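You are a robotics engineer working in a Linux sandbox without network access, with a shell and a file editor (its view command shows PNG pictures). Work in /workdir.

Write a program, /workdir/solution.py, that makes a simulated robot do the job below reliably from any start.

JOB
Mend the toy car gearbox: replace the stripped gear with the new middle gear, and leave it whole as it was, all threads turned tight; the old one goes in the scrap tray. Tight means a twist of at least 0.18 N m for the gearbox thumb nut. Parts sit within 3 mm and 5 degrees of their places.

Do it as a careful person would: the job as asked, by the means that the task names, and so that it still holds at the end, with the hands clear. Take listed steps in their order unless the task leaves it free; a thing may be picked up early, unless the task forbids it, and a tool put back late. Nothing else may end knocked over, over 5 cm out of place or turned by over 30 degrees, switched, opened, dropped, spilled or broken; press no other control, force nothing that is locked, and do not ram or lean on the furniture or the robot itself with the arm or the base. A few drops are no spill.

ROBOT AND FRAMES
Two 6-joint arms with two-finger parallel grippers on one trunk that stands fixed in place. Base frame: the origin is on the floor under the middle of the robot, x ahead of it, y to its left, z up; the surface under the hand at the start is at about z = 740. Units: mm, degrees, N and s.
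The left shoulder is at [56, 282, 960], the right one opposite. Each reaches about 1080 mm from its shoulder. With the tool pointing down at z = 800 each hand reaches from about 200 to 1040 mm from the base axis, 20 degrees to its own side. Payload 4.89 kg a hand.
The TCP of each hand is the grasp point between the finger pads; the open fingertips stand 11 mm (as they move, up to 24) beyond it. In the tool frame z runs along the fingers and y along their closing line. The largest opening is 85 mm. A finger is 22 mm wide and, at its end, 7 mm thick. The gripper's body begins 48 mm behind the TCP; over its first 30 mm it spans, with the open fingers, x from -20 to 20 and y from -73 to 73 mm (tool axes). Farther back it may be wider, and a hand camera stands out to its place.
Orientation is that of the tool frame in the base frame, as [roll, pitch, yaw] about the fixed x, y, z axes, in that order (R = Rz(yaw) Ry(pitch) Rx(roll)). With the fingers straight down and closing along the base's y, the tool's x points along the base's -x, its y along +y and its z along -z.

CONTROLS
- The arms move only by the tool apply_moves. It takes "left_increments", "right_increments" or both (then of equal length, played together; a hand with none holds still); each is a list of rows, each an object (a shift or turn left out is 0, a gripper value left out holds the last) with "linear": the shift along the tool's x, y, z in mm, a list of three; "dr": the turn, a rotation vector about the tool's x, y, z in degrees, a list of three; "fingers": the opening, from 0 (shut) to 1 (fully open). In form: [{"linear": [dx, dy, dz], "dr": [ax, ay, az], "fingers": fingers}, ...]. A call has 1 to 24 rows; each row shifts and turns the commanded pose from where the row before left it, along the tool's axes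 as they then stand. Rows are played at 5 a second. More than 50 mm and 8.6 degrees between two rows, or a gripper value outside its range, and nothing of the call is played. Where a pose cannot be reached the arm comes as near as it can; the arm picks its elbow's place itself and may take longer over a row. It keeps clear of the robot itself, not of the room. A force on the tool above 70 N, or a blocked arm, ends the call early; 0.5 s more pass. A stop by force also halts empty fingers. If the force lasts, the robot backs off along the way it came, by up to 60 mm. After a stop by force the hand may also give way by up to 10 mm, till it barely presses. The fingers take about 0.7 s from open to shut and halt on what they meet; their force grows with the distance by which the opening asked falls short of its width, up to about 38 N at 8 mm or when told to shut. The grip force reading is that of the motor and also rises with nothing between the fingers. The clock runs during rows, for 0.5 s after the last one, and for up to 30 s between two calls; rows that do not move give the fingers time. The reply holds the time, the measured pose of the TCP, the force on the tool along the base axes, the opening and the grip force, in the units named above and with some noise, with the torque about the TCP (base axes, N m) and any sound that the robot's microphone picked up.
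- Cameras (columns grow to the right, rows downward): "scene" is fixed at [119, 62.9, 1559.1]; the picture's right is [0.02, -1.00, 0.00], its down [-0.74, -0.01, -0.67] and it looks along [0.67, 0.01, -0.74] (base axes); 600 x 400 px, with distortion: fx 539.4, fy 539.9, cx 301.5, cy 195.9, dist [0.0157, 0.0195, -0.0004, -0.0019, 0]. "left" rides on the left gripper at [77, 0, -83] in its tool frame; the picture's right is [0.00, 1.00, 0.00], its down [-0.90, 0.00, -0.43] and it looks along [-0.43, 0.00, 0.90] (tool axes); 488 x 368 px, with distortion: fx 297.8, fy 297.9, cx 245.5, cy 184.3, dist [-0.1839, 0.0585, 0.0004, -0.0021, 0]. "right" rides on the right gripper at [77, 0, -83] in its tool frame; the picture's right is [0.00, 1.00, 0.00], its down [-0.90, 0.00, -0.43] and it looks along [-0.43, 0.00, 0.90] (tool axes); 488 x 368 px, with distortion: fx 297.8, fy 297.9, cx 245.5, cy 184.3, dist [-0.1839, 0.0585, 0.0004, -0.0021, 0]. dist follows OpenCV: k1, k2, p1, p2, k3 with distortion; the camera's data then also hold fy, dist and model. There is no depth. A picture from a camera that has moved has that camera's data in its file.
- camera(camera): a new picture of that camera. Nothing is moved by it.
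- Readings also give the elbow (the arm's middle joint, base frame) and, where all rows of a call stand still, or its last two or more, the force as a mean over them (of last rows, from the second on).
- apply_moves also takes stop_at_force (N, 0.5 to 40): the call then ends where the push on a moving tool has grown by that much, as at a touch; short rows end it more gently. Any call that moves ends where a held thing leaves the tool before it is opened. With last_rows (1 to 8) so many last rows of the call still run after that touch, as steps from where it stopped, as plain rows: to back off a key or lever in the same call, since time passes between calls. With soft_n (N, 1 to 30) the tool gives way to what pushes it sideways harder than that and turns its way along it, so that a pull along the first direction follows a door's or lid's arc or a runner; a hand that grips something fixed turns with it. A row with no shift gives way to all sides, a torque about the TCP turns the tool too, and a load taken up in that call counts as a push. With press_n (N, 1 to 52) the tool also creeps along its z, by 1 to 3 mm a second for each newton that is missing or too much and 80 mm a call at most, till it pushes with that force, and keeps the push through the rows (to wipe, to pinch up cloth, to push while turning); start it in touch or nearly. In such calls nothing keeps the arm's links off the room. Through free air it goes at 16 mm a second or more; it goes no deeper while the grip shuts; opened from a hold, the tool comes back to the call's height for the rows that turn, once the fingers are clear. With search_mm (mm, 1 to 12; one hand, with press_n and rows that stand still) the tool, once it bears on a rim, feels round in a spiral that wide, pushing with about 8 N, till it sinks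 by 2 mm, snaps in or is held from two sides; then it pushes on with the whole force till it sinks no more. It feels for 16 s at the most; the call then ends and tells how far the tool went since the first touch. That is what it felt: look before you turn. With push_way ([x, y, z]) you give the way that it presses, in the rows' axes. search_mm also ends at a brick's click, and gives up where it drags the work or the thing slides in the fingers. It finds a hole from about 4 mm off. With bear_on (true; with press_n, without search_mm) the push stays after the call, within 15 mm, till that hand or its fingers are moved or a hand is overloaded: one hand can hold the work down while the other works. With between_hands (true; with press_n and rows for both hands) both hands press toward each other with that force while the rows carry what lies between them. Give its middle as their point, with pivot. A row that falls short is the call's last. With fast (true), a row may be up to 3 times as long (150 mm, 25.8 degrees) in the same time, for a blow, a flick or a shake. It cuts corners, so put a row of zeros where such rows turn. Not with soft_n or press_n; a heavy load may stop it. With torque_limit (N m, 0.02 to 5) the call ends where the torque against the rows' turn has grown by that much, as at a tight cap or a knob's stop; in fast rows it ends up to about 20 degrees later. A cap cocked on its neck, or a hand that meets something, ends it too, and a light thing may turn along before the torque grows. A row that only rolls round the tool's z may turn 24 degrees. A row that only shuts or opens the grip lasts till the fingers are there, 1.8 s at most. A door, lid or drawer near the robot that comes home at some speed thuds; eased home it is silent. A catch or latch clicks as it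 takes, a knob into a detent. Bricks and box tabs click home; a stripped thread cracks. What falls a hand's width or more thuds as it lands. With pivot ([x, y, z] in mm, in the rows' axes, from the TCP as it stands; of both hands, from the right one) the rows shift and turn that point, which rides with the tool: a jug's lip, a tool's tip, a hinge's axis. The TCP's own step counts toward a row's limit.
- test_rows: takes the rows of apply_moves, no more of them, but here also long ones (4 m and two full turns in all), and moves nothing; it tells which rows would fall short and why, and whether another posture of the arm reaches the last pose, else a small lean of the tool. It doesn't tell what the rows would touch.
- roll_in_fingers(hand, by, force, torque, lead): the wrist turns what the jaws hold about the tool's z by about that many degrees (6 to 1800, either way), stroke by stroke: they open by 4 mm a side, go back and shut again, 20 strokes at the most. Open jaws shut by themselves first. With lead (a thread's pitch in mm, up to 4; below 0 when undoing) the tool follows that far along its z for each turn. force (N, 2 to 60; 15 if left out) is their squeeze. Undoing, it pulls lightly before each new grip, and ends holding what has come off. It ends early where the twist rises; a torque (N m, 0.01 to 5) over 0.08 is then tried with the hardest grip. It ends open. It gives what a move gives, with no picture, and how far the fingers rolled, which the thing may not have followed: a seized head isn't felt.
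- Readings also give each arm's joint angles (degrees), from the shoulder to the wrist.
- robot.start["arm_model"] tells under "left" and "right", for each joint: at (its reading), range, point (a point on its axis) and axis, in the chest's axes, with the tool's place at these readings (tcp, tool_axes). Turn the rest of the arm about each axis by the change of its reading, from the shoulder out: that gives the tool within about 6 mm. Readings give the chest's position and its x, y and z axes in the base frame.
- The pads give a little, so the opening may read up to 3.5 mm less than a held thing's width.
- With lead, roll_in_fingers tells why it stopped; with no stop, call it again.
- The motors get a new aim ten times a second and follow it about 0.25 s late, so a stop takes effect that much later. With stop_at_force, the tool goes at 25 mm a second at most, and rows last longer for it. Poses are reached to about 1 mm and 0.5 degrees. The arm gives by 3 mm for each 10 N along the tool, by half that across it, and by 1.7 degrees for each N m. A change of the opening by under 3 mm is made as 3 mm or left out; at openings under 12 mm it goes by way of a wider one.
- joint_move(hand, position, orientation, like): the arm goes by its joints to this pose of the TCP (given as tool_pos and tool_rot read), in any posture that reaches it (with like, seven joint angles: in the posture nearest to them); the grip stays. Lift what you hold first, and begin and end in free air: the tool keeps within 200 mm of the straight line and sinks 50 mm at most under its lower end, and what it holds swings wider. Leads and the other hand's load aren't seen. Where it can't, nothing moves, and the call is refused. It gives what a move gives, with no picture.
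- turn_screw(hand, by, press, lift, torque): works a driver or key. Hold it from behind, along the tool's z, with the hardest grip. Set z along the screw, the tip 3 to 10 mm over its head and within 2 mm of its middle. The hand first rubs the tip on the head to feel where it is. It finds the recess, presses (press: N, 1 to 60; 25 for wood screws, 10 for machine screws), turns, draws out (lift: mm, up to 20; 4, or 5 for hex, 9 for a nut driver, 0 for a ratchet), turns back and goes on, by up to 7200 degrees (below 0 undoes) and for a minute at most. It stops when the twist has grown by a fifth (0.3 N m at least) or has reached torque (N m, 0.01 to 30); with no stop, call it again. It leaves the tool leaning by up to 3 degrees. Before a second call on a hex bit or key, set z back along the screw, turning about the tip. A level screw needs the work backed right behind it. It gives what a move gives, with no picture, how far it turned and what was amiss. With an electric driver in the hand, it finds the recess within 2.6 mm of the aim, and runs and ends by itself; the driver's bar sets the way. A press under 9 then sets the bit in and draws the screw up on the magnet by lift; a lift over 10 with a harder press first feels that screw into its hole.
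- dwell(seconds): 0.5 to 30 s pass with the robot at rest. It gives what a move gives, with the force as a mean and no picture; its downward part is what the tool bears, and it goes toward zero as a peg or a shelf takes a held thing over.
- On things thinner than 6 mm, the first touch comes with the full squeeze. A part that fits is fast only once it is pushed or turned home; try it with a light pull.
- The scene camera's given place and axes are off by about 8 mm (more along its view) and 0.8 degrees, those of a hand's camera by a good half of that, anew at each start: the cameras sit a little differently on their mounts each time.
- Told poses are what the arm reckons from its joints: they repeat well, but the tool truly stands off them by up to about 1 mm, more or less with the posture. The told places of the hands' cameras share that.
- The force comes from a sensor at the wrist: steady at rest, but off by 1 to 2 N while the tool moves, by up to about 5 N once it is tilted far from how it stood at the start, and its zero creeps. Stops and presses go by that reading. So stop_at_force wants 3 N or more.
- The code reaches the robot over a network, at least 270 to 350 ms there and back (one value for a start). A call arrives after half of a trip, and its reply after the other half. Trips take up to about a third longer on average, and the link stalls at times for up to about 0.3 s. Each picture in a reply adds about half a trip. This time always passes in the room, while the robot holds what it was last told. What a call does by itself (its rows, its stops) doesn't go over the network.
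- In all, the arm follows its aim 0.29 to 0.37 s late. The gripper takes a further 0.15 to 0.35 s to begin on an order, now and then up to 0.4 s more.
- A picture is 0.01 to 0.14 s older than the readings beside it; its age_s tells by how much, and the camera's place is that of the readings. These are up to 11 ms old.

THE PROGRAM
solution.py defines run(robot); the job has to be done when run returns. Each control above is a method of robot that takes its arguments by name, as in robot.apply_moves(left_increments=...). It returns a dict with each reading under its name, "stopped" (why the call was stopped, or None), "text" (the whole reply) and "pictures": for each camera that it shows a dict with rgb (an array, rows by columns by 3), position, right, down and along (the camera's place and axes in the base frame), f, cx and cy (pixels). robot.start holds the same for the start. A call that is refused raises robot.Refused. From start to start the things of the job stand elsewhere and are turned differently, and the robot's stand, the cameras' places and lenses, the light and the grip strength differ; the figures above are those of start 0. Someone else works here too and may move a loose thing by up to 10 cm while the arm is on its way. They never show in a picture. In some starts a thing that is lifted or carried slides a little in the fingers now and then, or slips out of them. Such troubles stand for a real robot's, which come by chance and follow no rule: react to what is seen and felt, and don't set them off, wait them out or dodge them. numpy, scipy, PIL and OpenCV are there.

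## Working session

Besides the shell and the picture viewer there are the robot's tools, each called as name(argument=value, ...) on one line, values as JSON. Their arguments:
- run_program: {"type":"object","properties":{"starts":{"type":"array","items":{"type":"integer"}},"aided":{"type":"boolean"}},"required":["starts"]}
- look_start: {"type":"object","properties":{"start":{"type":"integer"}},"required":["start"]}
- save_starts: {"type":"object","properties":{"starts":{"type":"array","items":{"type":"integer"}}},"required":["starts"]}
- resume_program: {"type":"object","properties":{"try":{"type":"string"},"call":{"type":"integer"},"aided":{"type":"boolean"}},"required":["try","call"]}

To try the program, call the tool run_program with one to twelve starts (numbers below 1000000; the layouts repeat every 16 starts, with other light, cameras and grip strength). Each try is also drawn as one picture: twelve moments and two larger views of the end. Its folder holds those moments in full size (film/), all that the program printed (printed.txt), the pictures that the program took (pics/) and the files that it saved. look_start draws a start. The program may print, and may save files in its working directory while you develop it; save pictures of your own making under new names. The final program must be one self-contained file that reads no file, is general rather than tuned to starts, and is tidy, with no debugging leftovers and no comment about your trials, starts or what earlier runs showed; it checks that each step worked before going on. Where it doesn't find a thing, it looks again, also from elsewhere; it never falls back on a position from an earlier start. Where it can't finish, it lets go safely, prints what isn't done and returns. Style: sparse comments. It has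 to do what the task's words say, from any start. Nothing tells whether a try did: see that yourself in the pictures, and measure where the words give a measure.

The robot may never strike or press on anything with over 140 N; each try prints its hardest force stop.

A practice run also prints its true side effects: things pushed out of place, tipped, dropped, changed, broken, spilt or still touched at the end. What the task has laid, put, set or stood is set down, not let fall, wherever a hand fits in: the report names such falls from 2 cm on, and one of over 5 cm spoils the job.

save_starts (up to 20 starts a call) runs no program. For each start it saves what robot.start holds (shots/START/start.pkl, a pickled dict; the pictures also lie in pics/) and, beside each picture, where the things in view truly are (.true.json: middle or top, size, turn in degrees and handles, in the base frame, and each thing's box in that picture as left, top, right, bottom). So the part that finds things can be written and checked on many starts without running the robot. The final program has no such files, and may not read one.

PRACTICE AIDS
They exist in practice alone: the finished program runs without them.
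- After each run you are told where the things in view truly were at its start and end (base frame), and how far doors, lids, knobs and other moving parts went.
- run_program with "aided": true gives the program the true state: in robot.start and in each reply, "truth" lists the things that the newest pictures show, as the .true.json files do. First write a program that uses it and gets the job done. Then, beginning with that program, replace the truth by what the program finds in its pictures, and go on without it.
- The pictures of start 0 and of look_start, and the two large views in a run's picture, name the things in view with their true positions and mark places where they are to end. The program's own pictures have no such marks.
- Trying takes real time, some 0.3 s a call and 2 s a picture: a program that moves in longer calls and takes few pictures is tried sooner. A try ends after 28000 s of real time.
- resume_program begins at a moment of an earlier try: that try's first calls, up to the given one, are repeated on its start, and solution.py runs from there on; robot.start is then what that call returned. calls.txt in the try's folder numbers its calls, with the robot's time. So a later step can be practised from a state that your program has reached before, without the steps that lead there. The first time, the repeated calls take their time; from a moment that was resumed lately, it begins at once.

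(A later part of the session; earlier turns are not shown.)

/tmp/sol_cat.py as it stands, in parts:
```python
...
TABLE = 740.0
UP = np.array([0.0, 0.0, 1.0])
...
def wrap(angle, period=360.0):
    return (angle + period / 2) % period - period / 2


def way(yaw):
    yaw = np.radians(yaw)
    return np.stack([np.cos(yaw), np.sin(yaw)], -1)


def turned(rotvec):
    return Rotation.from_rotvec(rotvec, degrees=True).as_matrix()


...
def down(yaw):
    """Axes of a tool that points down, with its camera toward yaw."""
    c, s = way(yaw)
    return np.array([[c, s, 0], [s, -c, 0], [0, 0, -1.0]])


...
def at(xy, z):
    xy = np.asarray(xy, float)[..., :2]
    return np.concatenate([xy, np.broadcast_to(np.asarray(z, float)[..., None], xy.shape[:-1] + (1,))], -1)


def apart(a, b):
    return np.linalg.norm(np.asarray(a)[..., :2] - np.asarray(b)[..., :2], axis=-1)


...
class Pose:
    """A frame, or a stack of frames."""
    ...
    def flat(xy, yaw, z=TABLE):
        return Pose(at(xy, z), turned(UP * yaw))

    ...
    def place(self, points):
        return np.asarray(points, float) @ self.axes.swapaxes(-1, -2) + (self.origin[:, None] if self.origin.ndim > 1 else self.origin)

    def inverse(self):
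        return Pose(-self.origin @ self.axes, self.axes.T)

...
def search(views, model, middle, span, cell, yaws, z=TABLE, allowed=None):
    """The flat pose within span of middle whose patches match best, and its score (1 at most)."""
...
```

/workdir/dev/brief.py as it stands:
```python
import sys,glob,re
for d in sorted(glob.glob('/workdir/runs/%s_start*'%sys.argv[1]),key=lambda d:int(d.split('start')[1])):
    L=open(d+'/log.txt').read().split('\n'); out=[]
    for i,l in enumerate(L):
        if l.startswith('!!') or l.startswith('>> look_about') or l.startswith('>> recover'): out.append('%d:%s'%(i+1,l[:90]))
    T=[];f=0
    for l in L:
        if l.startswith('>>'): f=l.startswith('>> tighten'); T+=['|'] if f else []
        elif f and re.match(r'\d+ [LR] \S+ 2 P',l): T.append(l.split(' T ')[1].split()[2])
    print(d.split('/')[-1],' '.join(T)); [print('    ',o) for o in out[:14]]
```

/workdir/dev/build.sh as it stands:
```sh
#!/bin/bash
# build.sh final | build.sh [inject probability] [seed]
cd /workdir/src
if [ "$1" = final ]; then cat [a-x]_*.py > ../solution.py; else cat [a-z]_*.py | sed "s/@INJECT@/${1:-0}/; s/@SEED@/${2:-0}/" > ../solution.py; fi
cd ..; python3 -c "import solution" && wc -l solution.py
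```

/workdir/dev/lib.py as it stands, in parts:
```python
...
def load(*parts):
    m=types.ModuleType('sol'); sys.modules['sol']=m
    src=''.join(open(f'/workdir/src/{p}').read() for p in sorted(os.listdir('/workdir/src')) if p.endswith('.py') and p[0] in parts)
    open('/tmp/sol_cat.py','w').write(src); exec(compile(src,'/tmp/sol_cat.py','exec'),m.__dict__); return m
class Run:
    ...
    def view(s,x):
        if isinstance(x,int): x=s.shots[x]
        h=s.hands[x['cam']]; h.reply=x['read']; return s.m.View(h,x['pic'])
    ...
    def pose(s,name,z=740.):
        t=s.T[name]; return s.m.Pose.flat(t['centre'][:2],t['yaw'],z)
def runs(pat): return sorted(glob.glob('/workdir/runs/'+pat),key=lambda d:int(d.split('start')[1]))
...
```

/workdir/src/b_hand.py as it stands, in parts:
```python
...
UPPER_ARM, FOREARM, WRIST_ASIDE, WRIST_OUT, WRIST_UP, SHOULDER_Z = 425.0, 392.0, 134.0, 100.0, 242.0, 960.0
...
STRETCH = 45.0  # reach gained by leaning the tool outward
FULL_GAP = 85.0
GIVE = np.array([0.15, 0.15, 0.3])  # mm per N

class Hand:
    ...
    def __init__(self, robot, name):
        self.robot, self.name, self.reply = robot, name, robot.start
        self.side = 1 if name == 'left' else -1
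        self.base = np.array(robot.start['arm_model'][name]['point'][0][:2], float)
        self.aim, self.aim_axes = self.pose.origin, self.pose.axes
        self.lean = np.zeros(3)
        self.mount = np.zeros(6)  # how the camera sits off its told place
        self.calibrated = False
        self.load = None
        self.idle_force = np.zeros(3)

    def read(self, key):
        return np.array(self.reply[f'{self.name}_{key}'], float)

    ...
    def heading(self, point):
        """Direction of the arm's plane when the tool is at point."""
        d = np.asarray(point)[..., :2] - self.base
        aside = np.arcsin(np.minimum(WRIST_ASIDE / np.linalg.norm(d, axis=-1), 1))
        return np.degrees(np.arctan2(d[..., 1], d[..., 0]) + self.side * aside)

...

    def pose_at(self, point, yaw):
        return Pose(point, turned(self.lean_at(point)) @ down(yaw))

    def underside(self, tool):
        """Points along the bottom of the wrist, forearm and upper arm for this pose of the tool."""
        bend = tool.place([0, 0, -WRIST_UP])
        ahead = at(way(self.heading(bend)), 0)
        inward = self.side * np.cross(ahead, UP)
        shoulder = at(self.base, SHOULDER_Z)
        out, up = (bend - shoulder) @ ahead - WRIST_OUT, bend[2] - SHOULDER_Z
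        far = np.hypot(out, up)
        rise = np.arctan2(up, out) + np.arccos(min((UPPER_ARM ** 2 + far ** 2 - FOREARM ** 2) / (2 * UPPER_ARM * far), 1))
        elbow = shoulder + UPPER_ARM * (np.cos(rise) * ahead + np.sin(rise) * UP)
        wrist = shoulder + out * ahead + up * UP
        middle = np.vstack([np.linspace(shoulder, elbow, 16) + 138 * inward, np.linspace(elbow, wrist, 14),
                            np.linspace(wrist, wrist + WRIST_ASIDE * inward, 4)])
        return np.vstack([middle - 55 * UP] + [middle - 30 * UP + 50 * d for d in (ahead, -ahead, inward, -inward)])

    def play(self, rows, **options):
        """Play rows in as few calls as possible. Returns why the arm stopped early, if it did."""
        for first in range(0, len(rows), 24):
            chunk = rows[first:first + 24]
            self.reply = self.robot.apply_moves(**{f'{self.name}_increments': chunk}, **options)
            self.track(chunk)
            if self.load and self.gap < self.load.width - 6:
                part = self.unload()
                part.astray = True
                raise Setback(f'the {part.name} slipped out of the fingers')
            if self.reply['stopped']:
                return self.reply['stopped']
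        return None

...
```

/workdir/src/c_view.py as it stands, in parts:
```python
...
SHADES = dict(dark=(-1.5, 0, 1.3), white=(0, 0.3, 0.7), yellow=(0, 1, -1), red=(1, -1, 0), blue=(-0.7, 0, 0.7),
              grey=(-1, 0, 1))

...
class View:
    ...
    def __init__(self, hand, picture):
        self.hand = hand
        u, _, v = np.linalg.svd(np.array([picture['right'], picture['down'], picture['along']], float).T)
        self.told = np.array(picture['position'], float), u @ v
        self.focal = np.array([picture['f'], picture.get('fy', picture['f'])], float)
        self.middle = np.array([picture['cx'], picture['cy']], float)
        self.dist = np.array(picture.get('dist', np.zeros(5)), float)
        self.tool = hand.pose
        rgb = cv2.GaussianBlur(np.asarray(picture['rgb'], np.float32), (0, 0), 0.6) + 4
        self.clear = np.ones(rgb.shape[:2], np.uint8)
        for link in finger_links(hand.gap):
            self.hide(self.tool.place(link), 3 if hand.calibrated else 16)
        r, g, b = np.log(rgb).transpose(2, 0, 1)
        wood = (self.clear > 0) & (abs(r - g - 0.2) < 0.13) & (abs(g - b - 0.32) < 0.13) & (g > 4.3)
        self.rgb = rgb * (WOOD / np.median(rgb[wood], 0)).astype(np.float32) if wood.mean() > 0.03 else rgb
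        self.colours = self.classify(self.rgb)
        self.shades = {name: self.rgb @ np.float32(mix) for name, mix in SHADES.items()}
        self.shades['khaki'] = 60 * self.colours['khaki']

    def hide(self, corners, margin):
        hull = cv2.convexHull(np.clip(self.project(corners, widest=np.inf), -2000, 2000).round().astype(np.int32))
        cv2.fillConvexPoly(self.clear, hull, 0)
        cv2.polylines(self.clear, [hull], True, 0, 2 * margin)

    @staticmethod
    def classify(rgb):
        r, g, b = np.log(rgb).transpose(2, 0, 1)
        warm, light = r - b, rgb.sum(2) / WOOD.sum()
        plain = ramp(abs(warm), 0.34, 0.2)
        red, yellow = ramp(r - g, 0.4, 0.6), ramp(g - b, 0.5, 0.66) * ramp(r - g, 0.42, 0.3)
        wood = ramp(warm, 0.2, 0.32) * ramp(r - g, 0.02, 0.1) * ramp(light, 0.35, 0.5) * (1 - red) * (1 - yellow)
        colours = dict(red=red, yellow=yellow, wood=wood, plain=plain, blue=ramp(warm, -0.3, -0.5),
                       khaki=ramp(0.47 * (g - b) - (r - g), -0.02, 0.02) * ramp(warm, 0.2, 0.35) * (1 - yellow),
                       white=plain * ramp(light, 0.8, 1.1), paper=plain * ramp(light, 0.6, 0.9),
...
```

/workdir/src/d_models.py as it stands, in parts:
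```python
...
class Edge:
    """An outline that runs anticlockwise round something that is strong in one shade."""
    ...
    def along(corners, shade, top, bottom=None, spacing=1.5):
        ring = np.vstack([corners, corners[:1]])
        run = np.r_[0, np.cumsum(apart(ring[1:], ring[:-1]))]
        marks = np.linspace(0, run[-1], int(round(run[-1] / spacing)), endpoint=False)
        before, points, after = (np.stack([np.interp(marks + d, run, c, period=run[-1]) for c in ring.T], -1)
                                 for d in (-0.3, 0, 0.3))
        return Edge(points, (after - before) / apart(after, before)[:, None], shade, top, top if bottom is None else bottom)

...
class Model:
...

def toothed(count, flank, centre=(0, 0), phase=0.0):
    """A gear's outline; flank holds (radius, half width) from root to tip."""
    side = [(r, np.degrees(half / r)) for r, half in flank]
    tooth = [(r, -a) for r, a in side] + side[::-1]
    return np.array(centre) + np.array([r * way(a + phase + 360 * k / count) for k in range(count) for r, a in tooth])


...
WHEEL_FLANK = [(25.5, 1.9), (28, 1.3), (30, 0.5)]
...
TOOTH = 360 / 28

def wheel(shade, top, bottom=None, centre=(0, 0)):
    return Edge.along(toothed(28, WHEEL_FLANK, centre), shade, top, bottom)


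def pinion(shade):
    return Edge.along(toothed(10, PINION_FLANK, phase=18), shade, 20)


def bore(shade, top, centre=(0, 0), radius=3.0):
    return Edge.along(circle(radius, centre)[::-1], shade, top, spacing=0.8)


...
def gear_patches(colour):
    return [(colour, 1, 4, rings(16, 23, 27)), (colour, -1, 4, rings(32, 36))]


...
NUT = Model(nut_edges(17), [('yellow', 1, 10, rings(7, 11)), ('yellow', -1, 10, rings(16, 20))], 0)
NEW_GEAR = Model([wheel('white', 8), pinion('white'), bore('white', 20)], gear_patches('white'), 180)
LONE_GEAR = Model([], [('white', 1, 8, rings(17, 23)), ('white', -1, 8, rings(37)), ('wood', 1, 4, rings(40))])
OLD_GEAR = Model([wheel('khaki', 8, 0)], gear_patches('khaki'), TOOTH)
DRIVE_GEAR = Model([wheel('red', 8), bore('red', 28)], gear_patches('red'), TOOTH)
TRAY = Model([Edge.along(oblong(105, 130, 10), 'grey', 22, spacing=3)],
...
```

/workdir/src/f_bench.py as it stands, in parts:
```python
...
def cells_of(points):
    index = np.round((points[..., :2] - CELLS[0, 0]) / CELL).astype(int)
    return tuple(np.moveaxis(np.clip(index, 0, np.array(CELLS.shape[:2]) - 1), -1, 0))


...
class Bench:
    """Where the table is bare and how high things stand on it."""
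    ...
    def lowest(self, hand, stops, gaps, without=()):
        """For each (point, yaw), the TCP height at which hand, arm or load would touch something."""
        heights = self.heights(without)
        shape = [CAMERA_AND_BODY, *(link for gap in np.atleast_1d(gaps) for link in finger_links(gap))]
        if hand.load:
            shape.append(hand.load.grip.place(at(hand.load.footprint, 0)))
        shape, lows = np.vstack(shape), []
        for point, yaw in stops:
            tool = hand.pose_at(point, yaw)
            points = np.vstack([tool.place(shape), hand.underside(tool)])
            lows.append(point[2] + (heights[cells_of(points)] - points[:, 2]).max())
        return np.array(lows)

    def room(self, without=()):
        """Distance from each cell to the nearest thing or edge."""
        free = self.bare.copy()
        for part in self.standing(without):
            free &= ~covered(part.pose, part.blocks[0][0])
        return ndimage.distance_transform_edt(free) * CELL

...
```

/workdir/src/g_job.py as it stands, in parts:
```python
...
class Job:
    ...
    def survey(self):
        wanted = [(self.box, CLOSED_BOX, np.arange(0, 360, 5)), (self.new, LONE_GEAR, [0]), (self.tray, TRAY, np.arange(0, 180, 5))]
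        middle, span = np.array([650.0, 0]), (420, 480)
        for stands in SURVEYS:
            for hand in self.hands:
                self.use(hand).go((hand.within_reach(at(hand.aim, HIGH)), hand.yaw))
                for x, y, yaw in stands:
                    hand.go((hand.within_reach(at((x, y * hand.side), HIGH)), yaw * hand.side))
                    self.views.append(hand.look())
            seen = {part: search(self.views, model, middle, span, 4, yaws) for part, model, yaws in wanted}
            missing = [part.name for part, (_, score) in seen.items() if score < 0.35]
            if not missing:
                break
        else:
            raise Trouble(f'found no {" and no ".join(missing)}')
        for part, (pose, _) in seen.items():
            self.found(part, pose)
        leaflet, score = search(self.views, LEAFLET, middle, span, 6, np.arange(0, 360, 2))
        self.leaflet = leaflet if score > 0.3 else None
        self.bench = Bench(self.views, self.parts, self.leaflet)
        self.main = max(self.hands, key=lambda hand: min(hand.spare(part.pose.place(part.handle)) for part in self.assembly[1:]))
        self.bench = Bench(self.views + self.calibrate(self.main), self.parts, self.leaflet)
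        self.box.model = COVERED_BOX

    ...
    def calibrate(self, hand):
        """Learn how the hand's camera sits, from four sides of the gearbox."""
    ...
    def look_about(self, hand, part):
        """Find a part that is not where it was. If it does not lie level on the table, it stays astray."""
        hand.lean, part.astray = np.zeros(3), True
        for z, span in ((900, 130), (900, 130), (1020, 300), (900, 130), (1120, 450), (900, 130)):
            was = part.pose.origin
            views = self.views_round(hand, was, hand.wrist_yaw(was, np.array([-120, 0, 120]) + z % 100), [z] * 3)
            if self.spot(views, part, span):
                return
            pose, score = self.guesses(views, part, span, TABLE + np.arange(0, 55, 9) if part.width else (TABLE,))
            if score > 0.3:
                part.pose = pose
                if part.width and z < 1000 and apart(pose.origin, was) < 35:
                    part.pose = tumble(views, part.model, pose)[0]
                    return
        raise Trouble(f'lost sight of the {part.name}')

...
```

```bash
cd /workdir && python3 - <<'E'
p='src/c_view.py'; s=open(p).read()
s=s.replace("grey=(-1, 0, 1))","grey=(-1, 0, 1), khaki=(-2.5, 4, 0))")
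s=s.replace("        self.shades['khaki'] = 60 * self.colours['khaki']\n","")
open(p,'w').write(s)
p='src/d_models.py'; s=open(p).read()
s=s.replace('''def wheel(shade, top, bottom=None, centre=(0, 0)):
    return Edge.along(toothed(28, WHEEL_FLANK, centre), shade, top, bottom)
''','''def wheel(shade):
    return Edge.along(toothed(28, WHEEL_FLANK), shade, 8)
''')
s=s.replace("def toothed(count, flank, centre=(0, 0), phase=0.0):","def toothed(count, flank, phase=0.0):")
s=s.replace("return np.array(centre) + np.array([r * way(a + phase","return np.array([r * way(a + phase")
s=s.replace("NEW_GEAR = Model([wheel('white', 8), pinion('white'), bore('white', 20)], gear_patches('white'), 180)\n","NEW_GEAR, OLD_GEAR = (Model([wheel(c), pinion(c), bore(c, 20)], gear_patches(c), 180) for c in ('white', 'khaki'))\n")
s=s.replace("OLD_GEAR = Model([wheel('khaki', 8, 0)], gear_patches('khaki'), TOOTH)\n","")
s=s.replace("wheel('red', 8)","wheel('red')")
open(p,'w').write(s)
p='src/b_hand.py'; s=open(p).read()
s=s.replace("FULL_GAP = 85.0\n","DIRECTIONS = np.arange(-120, 121, 2.0)\nFULL_GAP = 85.0\n")
s=s.replace("        self.lean = np.zeros(3)\n        self.mount","        self.lean = np.zeros(3)\n        self.limits = np.full(len(DIRECTIONS), 1000.0)  # reach in each direction that keeps the elbow off tall things\n        self.mount")
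a=s.index("    @staticmethod\n    def radius(z):"); b=s.index("    def pose_at(")
s=s[:a]+'''    def radius(self, point):
        """How far from its base the arm holds the tool upright, at the point's height and in its direction."""
        out = np.sqrt((UPPER_ARM + FOREARM - 8) ** 2 - (point[..., 2] + WRIST_UP - SHOULDER_Z) ** 2)
        direction = np.degrees(np.arctan2(point[..., 1] - self.base[1], point[..., 0] - self.base[0]))
        return np.minimum(np.hypot(out + WRIST_OUT, WRIST_ASIDE), np.interp(direction, DIRECTIONS, self.limits))

    def spare(self, point, z=830.0):
        """Reach to spare at point; negative where it is too far or too near."""
        r = apart(point, self.base)
        return np.minimum(self.radius(at(point, z)) - r, r - 300)

    def within_reach(self, point, stretch=0.0):
        d = point[:2] - self.base
        return at(self.base + d * min(1, (self.radius(point) + stretch) / np.linalg.norm(d)), point[2])

    def lean_at(self, point):
        """The tool's lean at point: the one asked for, and outward where the arm is too short."""
        under_wrist = at(point + turned(self.lean) @ UP * WRIST_UP, point[2])
        short = max(apart(under_wrist, self.base) - self.radius(under_wrist) - 3, 0)
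        return self.lean + np.cross(at(way(self.heading(point)), 0), UP) * np.degrees(short / WRIST_UP)

'''+s[b:]
a=s.index("    def underside("); b=s.index("    def play(")
s=s[:a]+'''    def underside(self, tool):
        """Points along the bottom of the upper arm, and of the forearm and wrist, for this pose of the tool."""
        bend = tool.place([0, 0, -WRIST_UP])
        ahead = at(way(self.heading(bend)), 0)
        inward = self.side * np.cross(ahead, UP)
        shoulder = at(self.base, SHOULDER_Z)
        out, up = (bend - shoulder) @ ahead - WRIST_OUT, bend[2] - SHOULDER_Z
        far = np.hypot(out, up)
        rise = np.arctan2(up, out) + np.arccos(min((UPPER_ARM ** 2 + far ** 2 - FOREARM ** 2) / (2 * UPPER_ARM * far), 1))
        elbow = shoulder + UPPER_ARM * (np.cos(rise) * ahead + np.sin(rise) * UP)
        wrist = shoulder + out * ahead + up * UP
        upper = np.vstack([np.linspace(shoulder, elbow, 24) + 138 * inward, np.linspace(elbow, elbow + 138 * inward, 5)])
        lower = np.vstack([np.linspace(elbow, wrist, 20), np.linspace(wrist, wrist + WRIST_ASIDE * inward, 5)])
        belly = [-UP] + [0.9 * d - 0.55 * UP for d in (ahead, -ahead, inward, -inward)]
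        return [np.vstack([axis + radius * d for d in belly]) for axis, radius in ((upper, 88), (lower, 58))]

'''+s[b:]
open(p,'w').write(s)
p='src/f_bench.py'; s=open(p).read()
s=s.replace("np.vstack([tool.place(shape), hand.underside(tool)])","np.vstack([tool.place(shape), hand.underside(tool)[1]])")
s=s.replace('''    def room(self, without=()):''','''    def reach_limits(self, hand):
        """How far out the hand can go in each direction before its elbow sinks onto something tall."""
        tops, limits = ndimage.maximum_filter(self.fixed, 5), []
        for direction in DIRECTIONS:
            for radius in range(924, 700, -6):
                upper = hand.underside(Pose(at(hand.base + radius * way(direction), TABLE + 30), down(0)))[0]
                if (upper[:, 2] - tops[cells_of(upper)]).min() > 12:
                    break
            limits.append(radius)
        return ndimage.minimum_filter1d(limits, 3)

    def room(self, without=()):''')
open(p,'w').write(s)
p='src/g_job.py'; s=open(p).read()
s=s.replace('''        self.main = max(self.hands''','''        for hand in self.hands:
            hand.limits = self.bench.reach_limits(hand)
        self.main = max(self.hands''')
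s=s.replace('''        hand.lean, part.astray = np.zeros(3), True
''','''        hand.lean, part.astray = np.zeros(3), True
        if not hand.calibrated:
            self.calibrate(hand)
''')
open(p,'w').write(s)
E
cat > /tmp/v8.py <<'E'
import sys,time; sys.path.insert(0,'/workdir/dev')
from lib import *
m=load(*'abcdefg')
seen=set()
for d in runs('022_*')+runs('021_*')+runs('020_*'):
    k=int(d.split('start')[1])
    if k in seen: continue
    seen.add(k); r=Run(m,d); T=r.T
    V=[r.view(x) for x in r.shots[:9] if x['cam']!='scene']
    mid,span=np.array([650.,0]),(420,480)
    leaf,sc=m.search(V,m.LEAFLET,mid,span,6,np.arange(0,360,2))
    b=m.Bench(V,[],leaf); t0=time.time()
    out=[]
    for h in r.hands.values():
        h.limits=np.full(len(m.DIRECTIONS),1000.); box=r.pose('gearbox base')
        pts=[box.place([-63,0,0]),box.place([51,0,0]),box.place([0,40,0]),box.place([0,-40,0]),r.pose('middle gear').origin,r.pose('scrap tray inside').origin]
        a=[int(h.spare(p)) for p in pts]; h.limits=b.reach_limits(h); c=[int(h.spare(p)) for p in pts]
        out.append('%s min %d box %d gear %d tray %d %s'%(h.name[0],h.limits.min(),min(c[:4]),c[4],c[5],'' if a==c else '(was %d %d %d)'%(min(a[:4]),a[4],a[5])))
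    t=T.get('gearbox leaflet'); tp=t and m.Pose.flat(t['centre'][:2],t['yaw']).place([0,-96.5,0])
    print(k,'leaf %.2f'%sc,t and ((leaf.inverse().place(tp))[:2].round(),round(m.wrap(leaf.yaw-t['yaw']))),' | '.join(out),'%.1fs'%(time.time()-t0))
E
python3 /tmp/v8.py
```

```text
Traceback (most recent call last):
  File "/tmp/v8.py", line 16, in <module>
    pts=[box.place([-63,0,0]),box.place([51,0,0]),box.place([0,40,0]),box.place([0,-40,0]),r.pose('middle gear').origin,r.pose('scrap tray inside').origin]
                                                                                                                        ~~~~~~^^^^^^^^^^^^^^^^^^^^^
  File "/workdir/dev/lib.py", line 20, in pose
    t=s.T[name]; return s.m.Pose.flat(t['centre'][:2],t['yaw'],z)
                                      ~^^^^^^^^^^
KeyError: 'centre'
```

```bash
cd /workdir && sed -i "s/r.pose('scrap tray inside')/r.pose('scrap tray')/" /tmp/v8.py && python3 /tmp/v8.py
```

```text
2 leaf 0.71 (array([ 1., -5.]), -1) l min 924 box 138 gear 2 tray 277  | r min 924 box 93 gear 180 tray 185  0.0s
3 leaf 0.46 (array([-7., -2.]), 1) l min 876 box 50 gear -58 tray -32 (was 85 -23 -9) | r min 864 box 26 gear 78 tray -141 (was 55 113 -112) 0.1s
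14 leaf 0.74 (array([8., 4.]), -1) l min 924 box 165 gear 82 tray 277  | r min 924 box 96 gear 259 tray 234  0.0s
15 leaf 0.73 (array([6., 1.]), 1) l min 924 box 192 gear 135 tray 251  | r min 924 box 214 gear 204 tray 85  0.0s
13 leaf 0.77 (array([-4.,  3.]), 0) l min 924 box 139 gear 27 tray 266  | r min 924 box 200 gear 217 tray 135  0.0s
0 leaf 0.67 (array([-1.,  0.]), -2) l min 924 box 9 gear 66 tray 277  | r min 924 box -12 gear -83 tray 126  0.0s
1 leaf 0.75 (array([-0.,  5.]), 1) l min 924 box 41 gear 187 tray 266  | r min 924 box 247 gear 84 tray 135  0.0s
4 leaf 0.77 (array([-1., -5.]), 0) l min 924 box 97 gear 91 tray 285  | r min 924 box 209 gear 56 tray 184  0.0s
5 leaf 0.76 (array([-8., 10.]), 2) l min 924 box -9 gear 67 tray 97  | r min 924 box 8 gear -100 tray 297  0.0s
6 leaf 0.69 (array([-3., -2.]), -1) l min 924 box 36 gear 219 tray 286  | r min 924 box 169 gear 71 tray 285  0.0s
7 leaf 0.76 (array([3., 1.]), 0) l min 924 box 91 gear 278 tray 274  | r min 924 box 133 gear 170 tray 285  0.0s
8 leaf 0.68 (array([ 1., -3.]), -1) l min 924 box 113 gear 167 tray 285  | r min 924 box 226 gear 147 tray 184  0.0s
9 leaf 0.74 (array([-10.,   6.]), 0) l min 924 box 146 gear 160 tray 277  | r min 924 box 113 gear -17 tray 234  0.0s
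10 leaf 0.66 (array([-5.,  2.]), 1) l min 924 box 52 gear 106 tray 286  | r min 924 box 87 gear -19 tray 285  0.0s
11 leaf 0.75 (array([ 1., -5.]), 0) l min 924 box 0 gear 77 tray 215  | r min 924 box 229 gear 154 tray 264  0.0s
12 leaf 0.84 (array([ 0., -3.]), 0) l min 924 box 118 gear 9 tray 227  | r min 924 box 152 gear -25 tray 191  0.0s
```

```bash
cd /workdir && dev/build.sh 0.3 1
```

```text
1410 solution.py
```

run_program(starts=[3,0,5,11,9,12], aided=true)

```text
start 3: the program ran to its end; ended at 928 s after 356 calls; force stops 0; side effects: none; picture: runs/023_start3/film.png
truly, at the start (base frame, mm): gearbox base middle [736.0, 18.0, 766.0], turned 44.0 degrees; middle gear middle [807.0, -141.0, 750.0], turned -28.0 degrees; drive gear middle [773.0, 54.0, 782.0], turned 44.0 degrees; gearbox cover middle [736.0, 18.0, 793.0], turned 44.0 degrees; gearbox thumb nut middle [765.0, -10.0, 793.0], turned 44.0 degrees; gearbox thumb nut middle [709.0, 48.0, 793.0], turned 44.0 degrees; scrap tray inside top [930.0, 120.0, 744.0], turned 90.0 degrees; earth leakage switch middle [610.0, -420.0, 777.0], turned 90.0 degrees; scrap tray middle [930.0, 120.0, 751.0], turned 90.0 degrees; circuit breaker middle [730.0, -375.0, 777.0], turned 90.0 degrees; gearbox leaflet middle [461.0, -48.0, 873.0], turned 97.0 degrees; circuit breaker middle [737.0, -425.0, 777.0], turned 90.0 degrees; blank module middle [612.0, -490.0, 773.0], turned 90.0 degrees; circuit breaker middle [732.0, -475.0, 777.0], turned 90.0 degrees; main switch middle [615.0, -560.0, 777.0], turned 90.0 degrees
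truly, at the end (base frame, mm): gearbox base middle [733.0, 18.0, 766.0], turned 46.0 degrees; drive gear middle [768.0, 54.0, 782.0], turned -29.0 degrees; gearbox cover middle [732.0, 18.0, 793.0], turned 46.0 degrees; gearbox thumb nut middle [762.0, -9.0, 793.0], turned -177.0 degrees; gearbox thumb nut middle [705.0, 46.0, 793.0], turned 152.0 degrees; stripped gear middle [932.0, 121.0, 754.0], turned 63.0 degrees; scrap tray inside top [933.0, 120.0, 744.0], turned 91.0 degrees; fuse box leaflet middle [411.0, -795.0, 873.0], turned 90.0 degrees; blank module middle [612.0, -490.0, 773.0], turned 90.0 degrees; main switch middle [615.0, -560.0, 777.0], turned 90.0 degrees; earth leakage switch middle [610.0, -420.0, 777.0], turned 90.0 degrees
the stripped gear slipped out of the fingers; trying again

start 0: the program ran to its end; ended at 883 s after 330 calls; force stops 0; side effects: none; picture: runs/023_start0/film.png
truly, at the start (base frame, mm): gearbox base middle [814.0, 2.0, 766.0], turned -131.0 degrees; middle gear middle [865.0, 165.0, 750.0], turned -5.0 degrees; drive gear middle [781.0, -36.0, 782.0], turned -131.0 degrees; gearbox cover middle [814.0, 2.0, 793.0], turned -131.0 degrees; gearbox thumb nut middle [784.0, 28.0, 793.0], turned -131.0 degrees; gearbox thumb nut middle [844.0, -25.0, 793.0], turned -131.0 degrees; scrap tray inside top [622.0, 128.0, 744.0], turned -15.0 degrees; scrap tray middle [622.0, 128.0, 751.0], turned -15.0 degrees; gearbox leaflet middle [899.0, -187.0, 873.0], turned -130.0 degrees
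truly, at the end (base frame, mm): gearbox base middle [817.0, 4.0, 766.0], turned -134.0 degrees; drive gear middle [782.0, -33.0, 782.0], turned -134.0 degrees; gearbox cover middle [817.0, 4.0, 793.0], turned -134.0 degrees; gearbox thumb nut middle [788.0, 31.0, 793.0], turned -23.0 degrees; gearbox thumb nut middle [845.0, -25.0, 793.0], turned 131.0 degrees; stripped gear middle [621.0, 129.0, 754.0], turned -138.0 degrees; scrap tray inside top [622.0, 128.0, 744.0], turned -15.0 degrees
the stripped gear slipped out of the fingers; trying again

start 5: the program ran to its end; ended at 906 s after 341 calls; force stops 0; side effects: none; picture: runs/023_start5/film.png
truly, at the start (base frame, mm): gearbox base middle [829.0, -23.0, 766.0], turned -85.0 degrees; middle gear middle [870.0, 186.0, 750.0], turned 147.0 degrees; drive gear middle [833.0, -74.0, 782.0], turned -85.0 degrees; gearbox cover middle [829.0, -23.0, 793.0], turned -85.0 degrees; gearbox thumb nut middle [789.0, -27.0, 793.0], turned -85.0 degrees; gearbox thumb nut middle [869.0, -21.0, 793.0], turned -85.0 degrees; scrap tray inside top [620.0, -170.0, 744.0], turned -90.0 degrees; scrap tray middle [620.0, -170.0, 751.0], turned -90.0 degrees; circuit breaker middle [820.0, 325.0, 777.0], turned -90.0 degrees; circuit breaker middle [813.0, 375.0, 777.0], turned -90.0 degrees; circuit breaker middle [818.0, 425.0, 777.0], turned -90.0 degrees
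truly, at the end (base frame, mm): gearbox base middle [827.0, -21.0, 766.0], turned -85.0 degrees; first gear middle [825.0, 4.0, 758.0], turned -84.0 degrees; middle gear middle [828.0, -34.0, 768.0], turned 96.0 degrees; drive gear middle [832.0, -72.0, 782.0], turned -46.0 degrees; gearbox cover middle [827.0, -21.0, 793.0], turned -85.0 degrees; gearbox thumb nut middle [788.0, -26.0, 793.0], turned 31.0 degrees; gearbox thumb nut middle [867.0, -18.0, 793.0], turned 28.0 degrees; stripped gear middle [620.0, -170.0, 754.0], turned -93.0 degrees; scrap tray inside top [620.0, -170.0, 744.0], turned -90.0 degrees
the stripped gear slipped out of the fingers; trying again

start 11: the program ran to its end; ended at 844 s after 319 calls; force stops 0; side effects: none; picture: runs/023_start11/film.png
truly, at the start (base frame, mm): gearbox base middle [650.0, -221.0, 766.0], turned -140.0 degrees; middle gear middle [732.0, -73.0, 750.0], turned 56.0 degrees; drive gear middle [611.0, -253.0, 782.0], turned -140.0 degrees; gearbox cover middle [650.0, -221.0, 793.0], turned -140.0 degrees; gearbox thumb nut middle [624.0, -191.0, 793.0], turned -140.0 degrees; gearbox thumb nut middle [675.0, -252.0, 793.0], turned -140.0 degrees; scrap tray inside top [583.0, -39.0, 744.0], turned -65.0 degrees; gearbox leaflet middle [858.0, -341.0, 873.0], turned -140.0 degrees; scrap tray middle [583.0, -39.0, 751.0], turned -65.0 degrees
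truly, at the end (base frame, mm): gearbox base middle [655.0, -218.0, 766.0], turned -139.0 degrees; middle gear middle [645.0, -227.0, 768.0], turned 1.0 degrees; drive gear middle [616.0, -252.0, 782.0], turned -139.0 degrees; gearbox cover middle [655.0, -218.0, 793.0], turned -139.0 degrees; gearbox thumb nut middle [628.0, -189.0, 793.0], turned -30.0 degrees; gearbox thumb nut middle [680.0, -249.0, 793.0], turned 76.0 degrees; stripped gear middle [583.0, -39.0, 754.0], turned -117.0 degrees; scrap tray inside top [583.0, -39.0, 744.0], turned -65.0 degrees
the drive gear slipped out of the fingers; trying again

start 9: the program ran to its end; ended at 936 s after 370 calls; force stops 0; side effects: none; picture: runs/023_start9/film.png
truly, at the start (base frame, mm): gearbox base middle [657.0, 51.0, 766.0], turned 149.0 degrees; middle gear middle [771.0, 178.0, 750.0], turned -65.0 degrees; drive gear middle [614.0, 78.0, 782.0], turned 149.0 degrees; gearbox cover middle [657.0, 51.0, 793.0], turned 149.0 degrees; gearbox thumb nut middle [677.0, 86.0, 793.0], turned 149.0 degrees; gearbox thumb nut middle [636.0, 18.0, 793.0], turned 149.0 degrees; scrap tray inside top [424.0, -28.0, 744.0], turned -135.0 degrees; scrap tray middle [424.0, -28.0, 751.0], turned -135.0 degrees; circuit breaker middle [946.0, 221.0, 777.0], turned -135.0 degrees; circuit breaker middle [916.0, 180.0, 777.0], turned -135.0 degrees
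truly, at the end (base frame, mm): gearbox base middle [660.0, 47.0, 766.0], turned 150.0 degrees; drive gear middle [616.0, 72.0, 782.0], turned 150.0 degrees; gearbox cover middle [660.0, 46.0, 793.0], turned 150.0 degrees; gearbox thumb nut middle [679.0, 82.0, 793.0], turned -101.0 degrees; gearbox thumb nut middle [640.0, 12.0, 793.0], turned -77.0 degrees; stripped gear middle [424.0, -28.0, 754.0], turned 138.0 degrees; scrap tray inside top [424.0, -28.0, 744.0], turned -135.0 degrees
the stripped gear slipped out of the fingers; trying again
the drive gear does not go into its place; trying again

start 12: the program ran to its end; ended at 893 s after 342 calls; force stops 0; side effects: none; picture: runs/023_start12/film.png
truly, at the start (base frame, mm): gearbox base middle [650.0, -52.0, 766.0], turned -151.0 degrees; middle gear middle [877.0, 39.0, 750.0], turned -146.0 degrees; drive gear middle [605.0, -76.0, 782.0], turned -151.0 degrees; gearbox cover middle [650.0, -52.0, 793.0], turned -151.0 degrees; gearbox thumb nut middle [630.0, -17.0, 793.0], turned -151.0 degrees; gearbox thumb nut middle [669.0, -87.0, 793.0], turned -151.0 degrees; scrap tray inside top [460.0, -134.0, 744.0], turned -135.0 degrees; scrap tray middle [460.0, -134.0, 751.0], turned -135.0 degrees
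truly, at the end (base frame, mm): gearbox base middle [654.0, -51.0, 766.0], turned -151.0 degrees; first gear middle [676.0, -39.0, 758.0], turned -151.0 degrees; middle gear middle [643.0, -58.0, 768.0], turned 105.0 degrees; drive gear middle [609.0, -76.0, 782.0], turned 170.0 degrees; gearbox cover middle [654.0, -51.0, 793.0], turned -151.0 degrees; gearbox thumb nut middle [634.0, -17.0, 793.0], turned -47.0 degrees; gearbox thumb nut middle [672.0, -87.0, 793.0], turned -24.0 degrees; stripped gear middle [460.0, -135.0, 754.0], turned -132.0 degrees; scrap tray inside top [459.0, -135.0, 744.0], turned -135.0 degrees
the stripped gear slipped out of the fingers; trying again
```

```bash
cd /workdir && python3 dev/brief.py 023; grep -c leant runs/023*/log.txt; for s in 3 0 5 11 9 12; do n=$(grep -n '## inject' runs/023_start$s/log.txt | head -1 | cut -d: -f1); echo "== $s"; sed -n "$n,$((n+60))p" runs/023_start$s/log.txt | grep -E "inject|tumble|above|>>|!!" | head -14 | cut -c1-150 | tr '\n' ';'; echo; sed -n "$n,\$p" runs/023_start$s/log.txt | grep -m1 camera | cut -c1-260; done
```

```text
023_start0 | 0.26 0.34 | 0.2 0.28 0.22 0.38
     192:!! scrap Setback('the stripped gear slipped out of the fingers')
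     196:>> look_about left stripped gear
023_start3 | 0.19 0.29 | 0.18 0.31
     198:!! scrap Setback('the stripped gear slipped out of the fingers')
     202:>> look_about left stripped gear
023_start5 | 0.21 0.3 | 0.21 0.33
     194:!! scrap Setback('the stripped gear slipped out of the fingers')
     198:>> look_about right stripped gear
     357:>> look_about right cover
023_start9 | 0.22 0.3 | 0.18 0.3
     191:!! scrap Setback('the stripped gear slipped out of the fingers')
     195:>> look_about left stripped gear
     399:!! put_in Setback('the drive gear does not go into its place')
023_start11 | 0.15 0.23 0.32 | 0.23 0.26
     161:>> look_about right gearbox
     185:!! set_aside Setback('the drive gear slipped out of the fingers')
     189:>> look_about right drive gear
023_start12 | 0.26 0.12 0.33 | 0.26 0.26 0.39
     189:!! scrap Setback('the stripped gear slipped out of the fingers')
     193:>> look_about right stripped gear
runs/023_start0/log.txt:0
runs/023_start11/log.txt:0
runs/023_start12/log.txt:0
runs/023_start3/log.txt:0
runs/023_start5/log.txt:0
runs/023_start9/log.txt:0
== 3
## inject stripped gear 12 22;145 L 403.4 15 P 880.3 97.4 811.1 R -179.9 0.1 40.4 F -0.55 -0.13 0.07 T 0.04 -0.11 -0.01 gap 0.0 28.6 injected drop ;!! scrap Setback('the stripped gear slipped out of the fingers');>> tidy ;>> look_about left stripped gear;    tumble OLD_GEAR (842.3 89.6 749.0 y58.6 t0.0) -> (842.8 90.1 752.0 y57.0 t22.6) score 0.84;>> take_hold left stripped gear;>> lift left stripped gear;>> set_aside left;>> touch_down left;    above 2.3;
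149 camera left ['base 734 18 766 y47 t0', 'middl 807 -141 750 y-28 t0', 'drive 716 164 754 y47 t0', 'cover 725 -245 786 y-13 t0', 'nut 821 132 748 y-146 t0', 'nut 668 91 748 y167 t0', 'strip 839 88 761 y60 t25', 'scrap 930 120 751 y90 t0']
== 0
## inject stripped gear 12 24;139 L 393.7 15 P 695.9 74.2 805.9 R 180.0 -0.4 -107.5 F 0.31 -0.45 -0.05 T 0.08 0.05 0.0 gap 0.0 30.8 injected drop ;!! scrap Setback('the stripped gear slipped out of the fingers');>> tidy ;>> look_about left stripped gear;>> take_hold left stripped gear;>> lift left stripped gear;>> set_aside left;>> touch_down left;    above 0.1;>> let_go left;>> inspect left gearbox;>> scrap ;>> take_hold left stripped gear;
143 camera left ['base 816 3 766 y-129 t0', 'middl 865 165 750 y-5 t0', 'drive 612 -13 754 y-130 t0', 'cover 660 -149 786 y-130 t0', 'nut 692 20 748 y-6 t0', 'nut 764 106 748 y155 t0', 'strip 722 58 750 y-127 t0', 'scrap 622 128 751 y-15 t0']
== 5
## inject stripped gear 12 24;141 R 390.0 15 P 711.2 -107.4 806.4 R -179.9 -0.2 -70.5 F -0.1 0.02 -0.06 T -0.01 -0.01 0.02 gap 0.0 33.1 injected drop ;!! scrap Setback('the stripped gear slipped out of the fingers');>> tidy ;>> look_about right stripped gear;>> inspect right gearbox;>> scrap ;>> take_hold right stripped gear;>> lift right stripped gear;>> touch_down right;    above -0.0;>> let_go right;>> inspect right scrap tray;>> install new gear;
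145 camera right ['base 827 -22 766 y-84 t0', 'middl 870 186 750 y147 t0', 'drive 796 -205 754 y-84 t0', 'cover 669 45 786 y-83 t0', 'nut 741 -148 748 y39 t0', 'nut 869 -164 748 y36 t0', 'strip 739 -89 750 y-88 t0', 'scrap 620 -170 751 y-90 t0']
== 11
## inject drive gear 12 24;134 R 380.2 15 P 743.3 -187.6 808.3 R 179.9 -0.1 -138.0 F 0.1 0.19 0.34 T -0.06 0.03 0.01 gap 0.0 32.5 injected drop ;!! set_aside Setback('the drive gear slipped out of the fingers');>> tidy ;>> look_about right drive gear;    tumble DRIVE_GEAR (727.0 -195.8 749.0 y-138.1 t0.0) -> (727.0 -195.8 751.0 y-138.1 t2.3) score 0.93;>> take_hold right drive gear;>> lift right drive gear;>> set_aside right;>> touch_down right;    above 0.3;>> let_go right;>> inspect right gearbox;>> scrap ;
138 camera right ['base 652 -220 766 y-138 t0', 'middl 732 -73 750 y56 t0', 'drive 728 -195 765 y-138 t0', 'cover 444 -133 786 y132 t0', 'nut 588 -148 748 y-12 t0', 'nut 684 -308 748 y72 t0', 'strip 642 -229 768 y-138 t0', 'scrap 583 -39 751 y-65 t0']
== 9
## inject stripped gear 12 24;138 L 396.6 15 P 513.6 6.2 807.6 R -179.9 0.0 125.6 F -0.38 0.43 0.07 T -0.06 -0.03 -0.02 gap 0.0 25.0 injected drop ;!! scrap Setback('the stripped gear slipped out of the fingers');>> tidy ;>> look_about left stripped gear;>> take_hold left stripped gear;>> lift left stripped gear;>> set_aside left;>> touch_down left;    above -0.0;>> let_go left;>> inspect left gearbox;>> scrap ;>> take_hold left stripped gear;
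142 camera left ['base 657 50 766 y151 t0', 'middl 771 178 750 y-65 t0', 'drive 516 124 754 y151 t0', 'cover 636 -110 786 y151 t0', 'nut 788 92 748 y-87 t0', 'nut 661 173 748 y-44 t0', 'strip 533 16 750 y146 t0', 'scrap 424 -28 751 y-135 t0']
== 12
## inject stripped gear 12 22;136 R 380.6 15 P 511.6 -110.7 807.2 R -179.8 0.1 -165.6 F -0.46 0.06 -0.11 T 0.02 -0.1 0.04 gap 0.0 31.4 injected drop ;!! scrap Setback('the stripped gear slipped out of the fingers');>> tidy ;>> look_about right stripped gear;>> take_hold right stripped gear;>> lift right stripped gear;>> set_aside right;>> touch_down right;    above 0.4;>> let_go right;>> inspect right gearbox;>> scrap ;>> take_hold right stripped gear;
140 camera right ['base 652 -52 766 y-149 t0', 'middl 877 39 750 y-146 t0', 'drive 499 4 754 y-150 t0', 'cover 684 -203 786 y-150 t0', 'nut 636 60 748 y-28 t0', 'nut 580 29 748 y17 t0', 'strip 538 -94 750 y-147 t0', 'scrap 459 -135 751 y-135 t0']
```

```bash
cd /workdir && n=$(grep -n 'does not go' runs/023_start9/log.txt | head -1 | cut -d: -f1); sed -n "$((n-90)),$((n+3))p" runs/023_start9/log.txt | cut -c1-200 | grep -v "search\|>> touch" | sed -E "s/'cover.*//; s/stopped in row.*/STOP/"
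```

```text
>> install drive gear
>> put_in drive gear
>> take_hold left drive gear
193 L 518.5 7 P 515.9 123.9 817.3 R -179.9 0.1 151.1 F 0.4 -0.3 -0.1 T 0.05 0.05 -0.01 gap 36.3 0.1  
194 camera left ['base 657 50 766 y151 t0', 'middl 645 56 768 y-29 t0', 'drive 516 124 754 y151 t0', 
    fit DRIVE_GEAR (515.9 124.2 740.0 y150.8 t0.0) -> (515.9 124.2 740.0 y150.8 t0.0) share 0.92
    fit DRIVE_GEAR (515.9 124.2 740.0 y150.8 t0.0) -> (515.9 124.2 740.0 y150.8 t0.0) share 0.92
195 L 520.6 3 P 516.0 123.8 817.2 R -179.9 0.0 151.1 F 0.17 -0.15 -0.13 T 0.04 0.0 -0.01 gap 36.3 0.1  
196 L 523.1 8 P 516.2 123.7 789.2 R -179.9 0.0 151.0 F 0.2 0.04 -0.03 T 0.02 0.03 0.0 gap 36.3 0.0  
197 L 524.4 2 P 515.9 124.8 788.4 R -179.9 0.0 150.5 F 0.4 -0.3 0.5 T 0.05 0.05 0.01 gap 36.3 0.0  
198 L 525.8 2 P 516.3 123.5 788.2 R -179.9 0.0 151.1 F 0.5 0.0 0.6 T 0.0 0.07 0.0 gap 36.3 0.0  
199 L 527.1 2 P 516.0 124.4 788.3 R -179.9 0.0 151.0 F 0.3 0.0 0.6 T 0.0 0.04 0.0 gap 36.3 0.0  
200 L 529.5 7 P 516.0 124.7 774.5 R -179.9 0.0 151.0 F -0.14 -0.43 -0.24 T 0.02 0.0 -0.01 gap 36.3 0.1  
201 L 531.4 3 P 516.0 124.7 774.5 R -179.9 0.0 150.5 F 0.06 0.35 0.23 T -0.03 -0.03 0.0 gap 20.7 30.8  
>> lift left drive gear
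202 L 532.9 3 P 515.7 124.6 785.9 R -179.9 0.0 150.5 F -0.3 -0.1 -1.2 T 0.01 -0.05 -0.01 gap 20.7 30.4  
203 L 536.9 15 P 610.8 74.3 837.4 R -179.9 0.0 150.5 F -1.4 0.4 -0.4 T -0.06 -0.2 -0.01 gap 20.7 30.5  
204 camera left ['base 657 50 766 y151 t0', 'middl 645 56 768 y-29 t0', 'drive 611 74 817 y151 t0', 
    fit DRIVE_GEAR (607.8 76.0 798.4 y150.8 t4.0) -> (608.2 76.1 798.5 y150.1 t4.0) share 0.34
    fit OPEN_BOX (660.7 45.6 740.0 y148.2 t0.0) -> (656.7 49.2 740.0 y151.0 t0.0) share 0.96
    fit OPEN_BOX (656.7 49.6 740.0 y151.2 t0.0) -> (656.7 49.2 740.0 y151.0 t0.0) share 0.96
205 L 538.9 2 P 614.8 71.9 837.4 R -179.9 0.0 151.7 F 0.6 0.0 -0.1 T -0.01 0.09 0.0 gap 20.7 31.1  
206 L 541.2 20 P 615.1 71.8 826.3 R -179.9 0.0 151.7 F -0.6 -0.3 1.2 T 0.05 -0.06 -0.02 gap 20.7 30.2 STOP
    above 19.4
207 L 542.8 3 P 615.7 72.1 837.7 R -179.9 0.0 151.7 F -0.8 1.0 -0.8 T -0.12 -0.13 -0.01 gap 20.7 30.5  
208 L 544.3 3 P 614.6 72.0 843.1 R -179.9 0.0 151.7 F -0.4 0.2 -0.7 T -0.03 -0.05 -0.03 gap 20.7 30.7  
209 camera left ['base 657 50 766 y151 t0', 'middl 645 56 768 y-29 t0', 'drive 615 72 823 y152 t0', 
    fit DRIVE_GEAR (611.9 73.7 804.2 y151.3 t4.0) -> (612.0 73.6 804.2 y151.7 t4.0) share 0.36
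    fit OPEN_BOX (654.7 61.2 740.0 y160.0 t0.0) -> (656.8 48.8 740.0 y151.1 t0.0) share 0.93
    fit OPEN_BOX (656.7 49.2 740.0 y151.0 t0.0) -> (656.8 48.8 740.0 y151.1 t0.0) share 0.93
210 L 546.2 2 P 614.6 72.0 842.9 R -179.9 0.0 151.2 F -0.1 -0.2 -0.8 T 0.02 -0.02 -0.03 gap 20.7 30.7  
211 L 549.1 23 P 615.1 72.0 826.5 R -179.9 0.0 151.2 F -0.2 -0.2 1.3 T 0.03 -0.07 0.0 gap 20.7 30.6 STOP
    above 19.6
212 L 550.9 4 P 614.9 72.1 842.9 R -179.9 0.0 151.2 F -0.2 0.3 -1.4 T -0.04 -0.03 -0.02 gap 20.7 31.1  
213 L 552.5 3 P 614.8 72.1 842.8 R -179.9 0.0 151.2 F -0.3 0.0 -1.2 T 0.01 -0.05 -0.01 gap 20.7 30.8  
214 camera left ['base 657 50 766 y151 t0', 'middl 645 56 768 y-29 t0', 'drive 615 72 823 y152 t0', 
    fit DRIVE_GEAR (612.2 73.7 803.9 y151.2 t4.0) -> (612.4 73.6 803.9 y151.2 t4.0) share 0.36
    fit OPEN_BOX (656.8 60.8 740.0 y160.1 t0.0) -> (657.0 49.0 740.0 y151.1 t0.0) share 0.93
    fit OPEN_BOX (656.8 48.8 740.0 y151.1 t0.0) -> (657.0 49.0 740.0 y151.1 t0.0) share 0.93
215 L 554.4 2 P 615.6 72.3 842.8 R -179.9 0.0 150.7 F 0.1 0.0 -1.4 T -0.01 0.0 -0.01 gap 20.7 30.6  
216 L 555.7 2 P 615.6 72.3 842.8 R -179.9 0.0 151.2 F -0.1 0.1 -1.5 T -0.01 -0.02 -0.01 gap 20.7 30.9  
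217 L 558.8 23 P 615.5 72.4 826.5 R -179.9 0.0 151.2 F 0.2 0.2 1.4 T -0.04 0.03 0.01 gap 20.7 30.5 STOP
    above 19.6
218 L 560.6 4 P 615.8 72.3 842.8 R -179.9 0.0 151.2 F 0.0 0.4 -0.9 T -0.05 -0.01 -0.02 gap 20.7 30.7  
219 L 562.1 3 P 614.9 72.1 842.7 R -179.9 0.0 151.2 F 0.1 0.0 -0.3 T 0.01 0.02 -0.01 gap 20.7 30.6  
220 camera left ['base 657 50 766 y151 t0', 'middl 645 56 768 y-29 t0', 'drive 615 72 822 y152 t0', 
    fit DRIVE_GEAR (612.5 73.6 803.8 y151.2 t4.0) -> (612.5 73.6 803.8 y151.3 t4.0) share 0.37
    fit OPEN_BOX (657.0 61.0 740.0 y160.1 t0.0) -> (656.9 49.1 740.0 y151.2 t0.0) share 0.92
    fit OPEN_BOX (657.0 49.0 740.0 y151.1 t0.0) -> (656.9 49.1 740.0 y151.1 t0.0) share 0.92
221 L 564.0 2 P 614.7 73.0 842.5 R -179.9 0.0 151.2 F 0.2 -0.3 -0.3 T 0.04 0.02 -0.01 gap 20.7 31.2  
222 L 565.3 2 P 614.1 73.7 842.5 R 179.7 -0.3 150.7 F 0.7 -0.5 -0.1 T 0.09 0.08 -0.01 gap 20.7 31.8  
223 L 566.7 2 P 614.1 73.7 842.5 R 179.7 -0.3 150.7 F 0.6 -0.5 -0.4 T 0.08 0.07 -0.01 gap 20.7 30.4  
224 L 569.7 23 P 615.1 73.1 826.5 R 179.7 0.3 150.7 F 0.2 0.1 0.8 T -0.03 0.01 0.0 gap 20.7 31.6 STOP
    above 19.6
225 L 571.4 4 P 615.0 73.2 842.7 R -179.9 0.0 150.7 F -0.2 -0.2 -0.5 T 0.03 -0.03 -0.02 gap 20.7 31.1  
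226 L 573.0 3 P 615.2 72.2 843.4 R -179.9 0.0 151.2 F -0.2 0.1 -0.7 T -0.01 -0.05 -0.01 gap 20.7 30.7  
227 camera left ['base 657 50 766 y151 t0', 'middl 645 56 768 y-29 t0', 'drive 615 72 823 y152 t0', 
    fit DRIVE_GEAR (612.8 73.7 804.5 y151.3 t4.0) -> (612.7 73.7 804.5 y151.2 t3.9) share 0.36
    fit OPEN_BOX (656.9 59.1 740.0 y160.1 t0.0) -> (656.9 49.1 740.0 y151.2 t0.0) share 0.93
    fit OPEN_BOX (656.9 49.1 740.0 y151.1 t0.0) -> (656.9 49.1 740.0 y151.1 t0.0) share 0.92
228 L 574.9 2 P 613.0 71.4 843.5 R -179.9 0.0 151.2 F 0.0 0.1 -0.4 T -0.02 0.01 -0.01 gap 20.7 30.0  
229 L 576.2 2 P 612.9 72.6 843.5 R -179.9 0.0 151.2 F -0.6 -0.4 -0.4 T 0.05 -0.09 -0.01 gap 20.7 30.4  
230 L 577.6 2 P 613.8 73.1 843.5 R -179.9 0.0 151.2 F -0.7 -0.5 -0.8 T 0.06 -0.09 -0.01 gap 20.7 30.6  
231 L 580.6 23 P 613.9 72.7 825.3 R -179.9 0.0 151.2 F -0.7 0.1 -0.6 T -0.02 -0.1 0.01 gap 20.7 31.4 STOP
    above 18.4
232 L 582.3 4 P 613.3 73.0 843.9 R -179.9 0.0 151.2 F 0.2 1.2 -0.6 T -0.18 0.02 -0.02 gap 20.7 30.8  
233 L 583.9 3 P 614.6 72.1 842.9 R -179.9 0.0 151.2 F -0.9 0.0 0.0 T 0.0 -0.13 -0.01 gap 20.7 31.4  
234 camera left ['base 658 49 766 y151 t0', 'middl 646 55 768 y-29 t0', 'drive 615 72 822 y152 t0', 
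    fit DRIVE_GEAR (612.1 73.6 804.0 y151.2 t3.9) -> (612.1 73.7 803.9 y151.0 t3.9) share 0.35
    fit OPEN_BOX (660.9 47.1 740.0 y151.2 t0.0) -> (658.2 48.1 740.0 y151.2 t0.0) share 0.93
    fit OPEN_BOX (656.9 49.1 740.0 y151.2 t0.0) -> (658.2 48.1 740.0 y151.2 t0.0) share 0.93
235 L 585.8 2 P 616.4 69.5 842.5 R 179.7 0.3 151.2 F -1.2 0.6 -0.5 T -0.08 -0.18 -0.02 gap 20.7 30.4  
236 L 587.2 2 P 615.2 70.0 842.5 R 179.7 0.3 151.2 F -0.1 0.9 -0.6 T -0.13 -0.02 -0.01 gap 20.7 30.6  
237 L 588.5 2 P 615.2 70.0 842.3 R -179.9 -0.1 151.7 F 0.6 0.7 -1.3 T -0.1 0.1 0.0 gap 20.7 30.8  
238 L 591.5 23 P 615.4 70.3 826.3 R -179.9 -0.1 151.7 F -0.1 -0.3 1.4 T 0.03 -0.03 0.0 gap 20.7 30.7 STOP
    above 19.3
239 L 593.3 4 P 615.4 70.2 843.4 R -179.9 -0.1 151.7 F -0.3 0.1 -0.8 T -0.02 -0.05 -0.02 gap 20.7 30.9  
!! put_in Setback('the drive gear does not go into its place')
>> tidy 
>> set_aside left
240 L 597.1 14 P 518.7 114.4 794.0 R 179.7 0.1 151.7 F 0.0 0.7 -0.8 T -0.09 -0.01 -0.01 gap 20.7 30.9  
```

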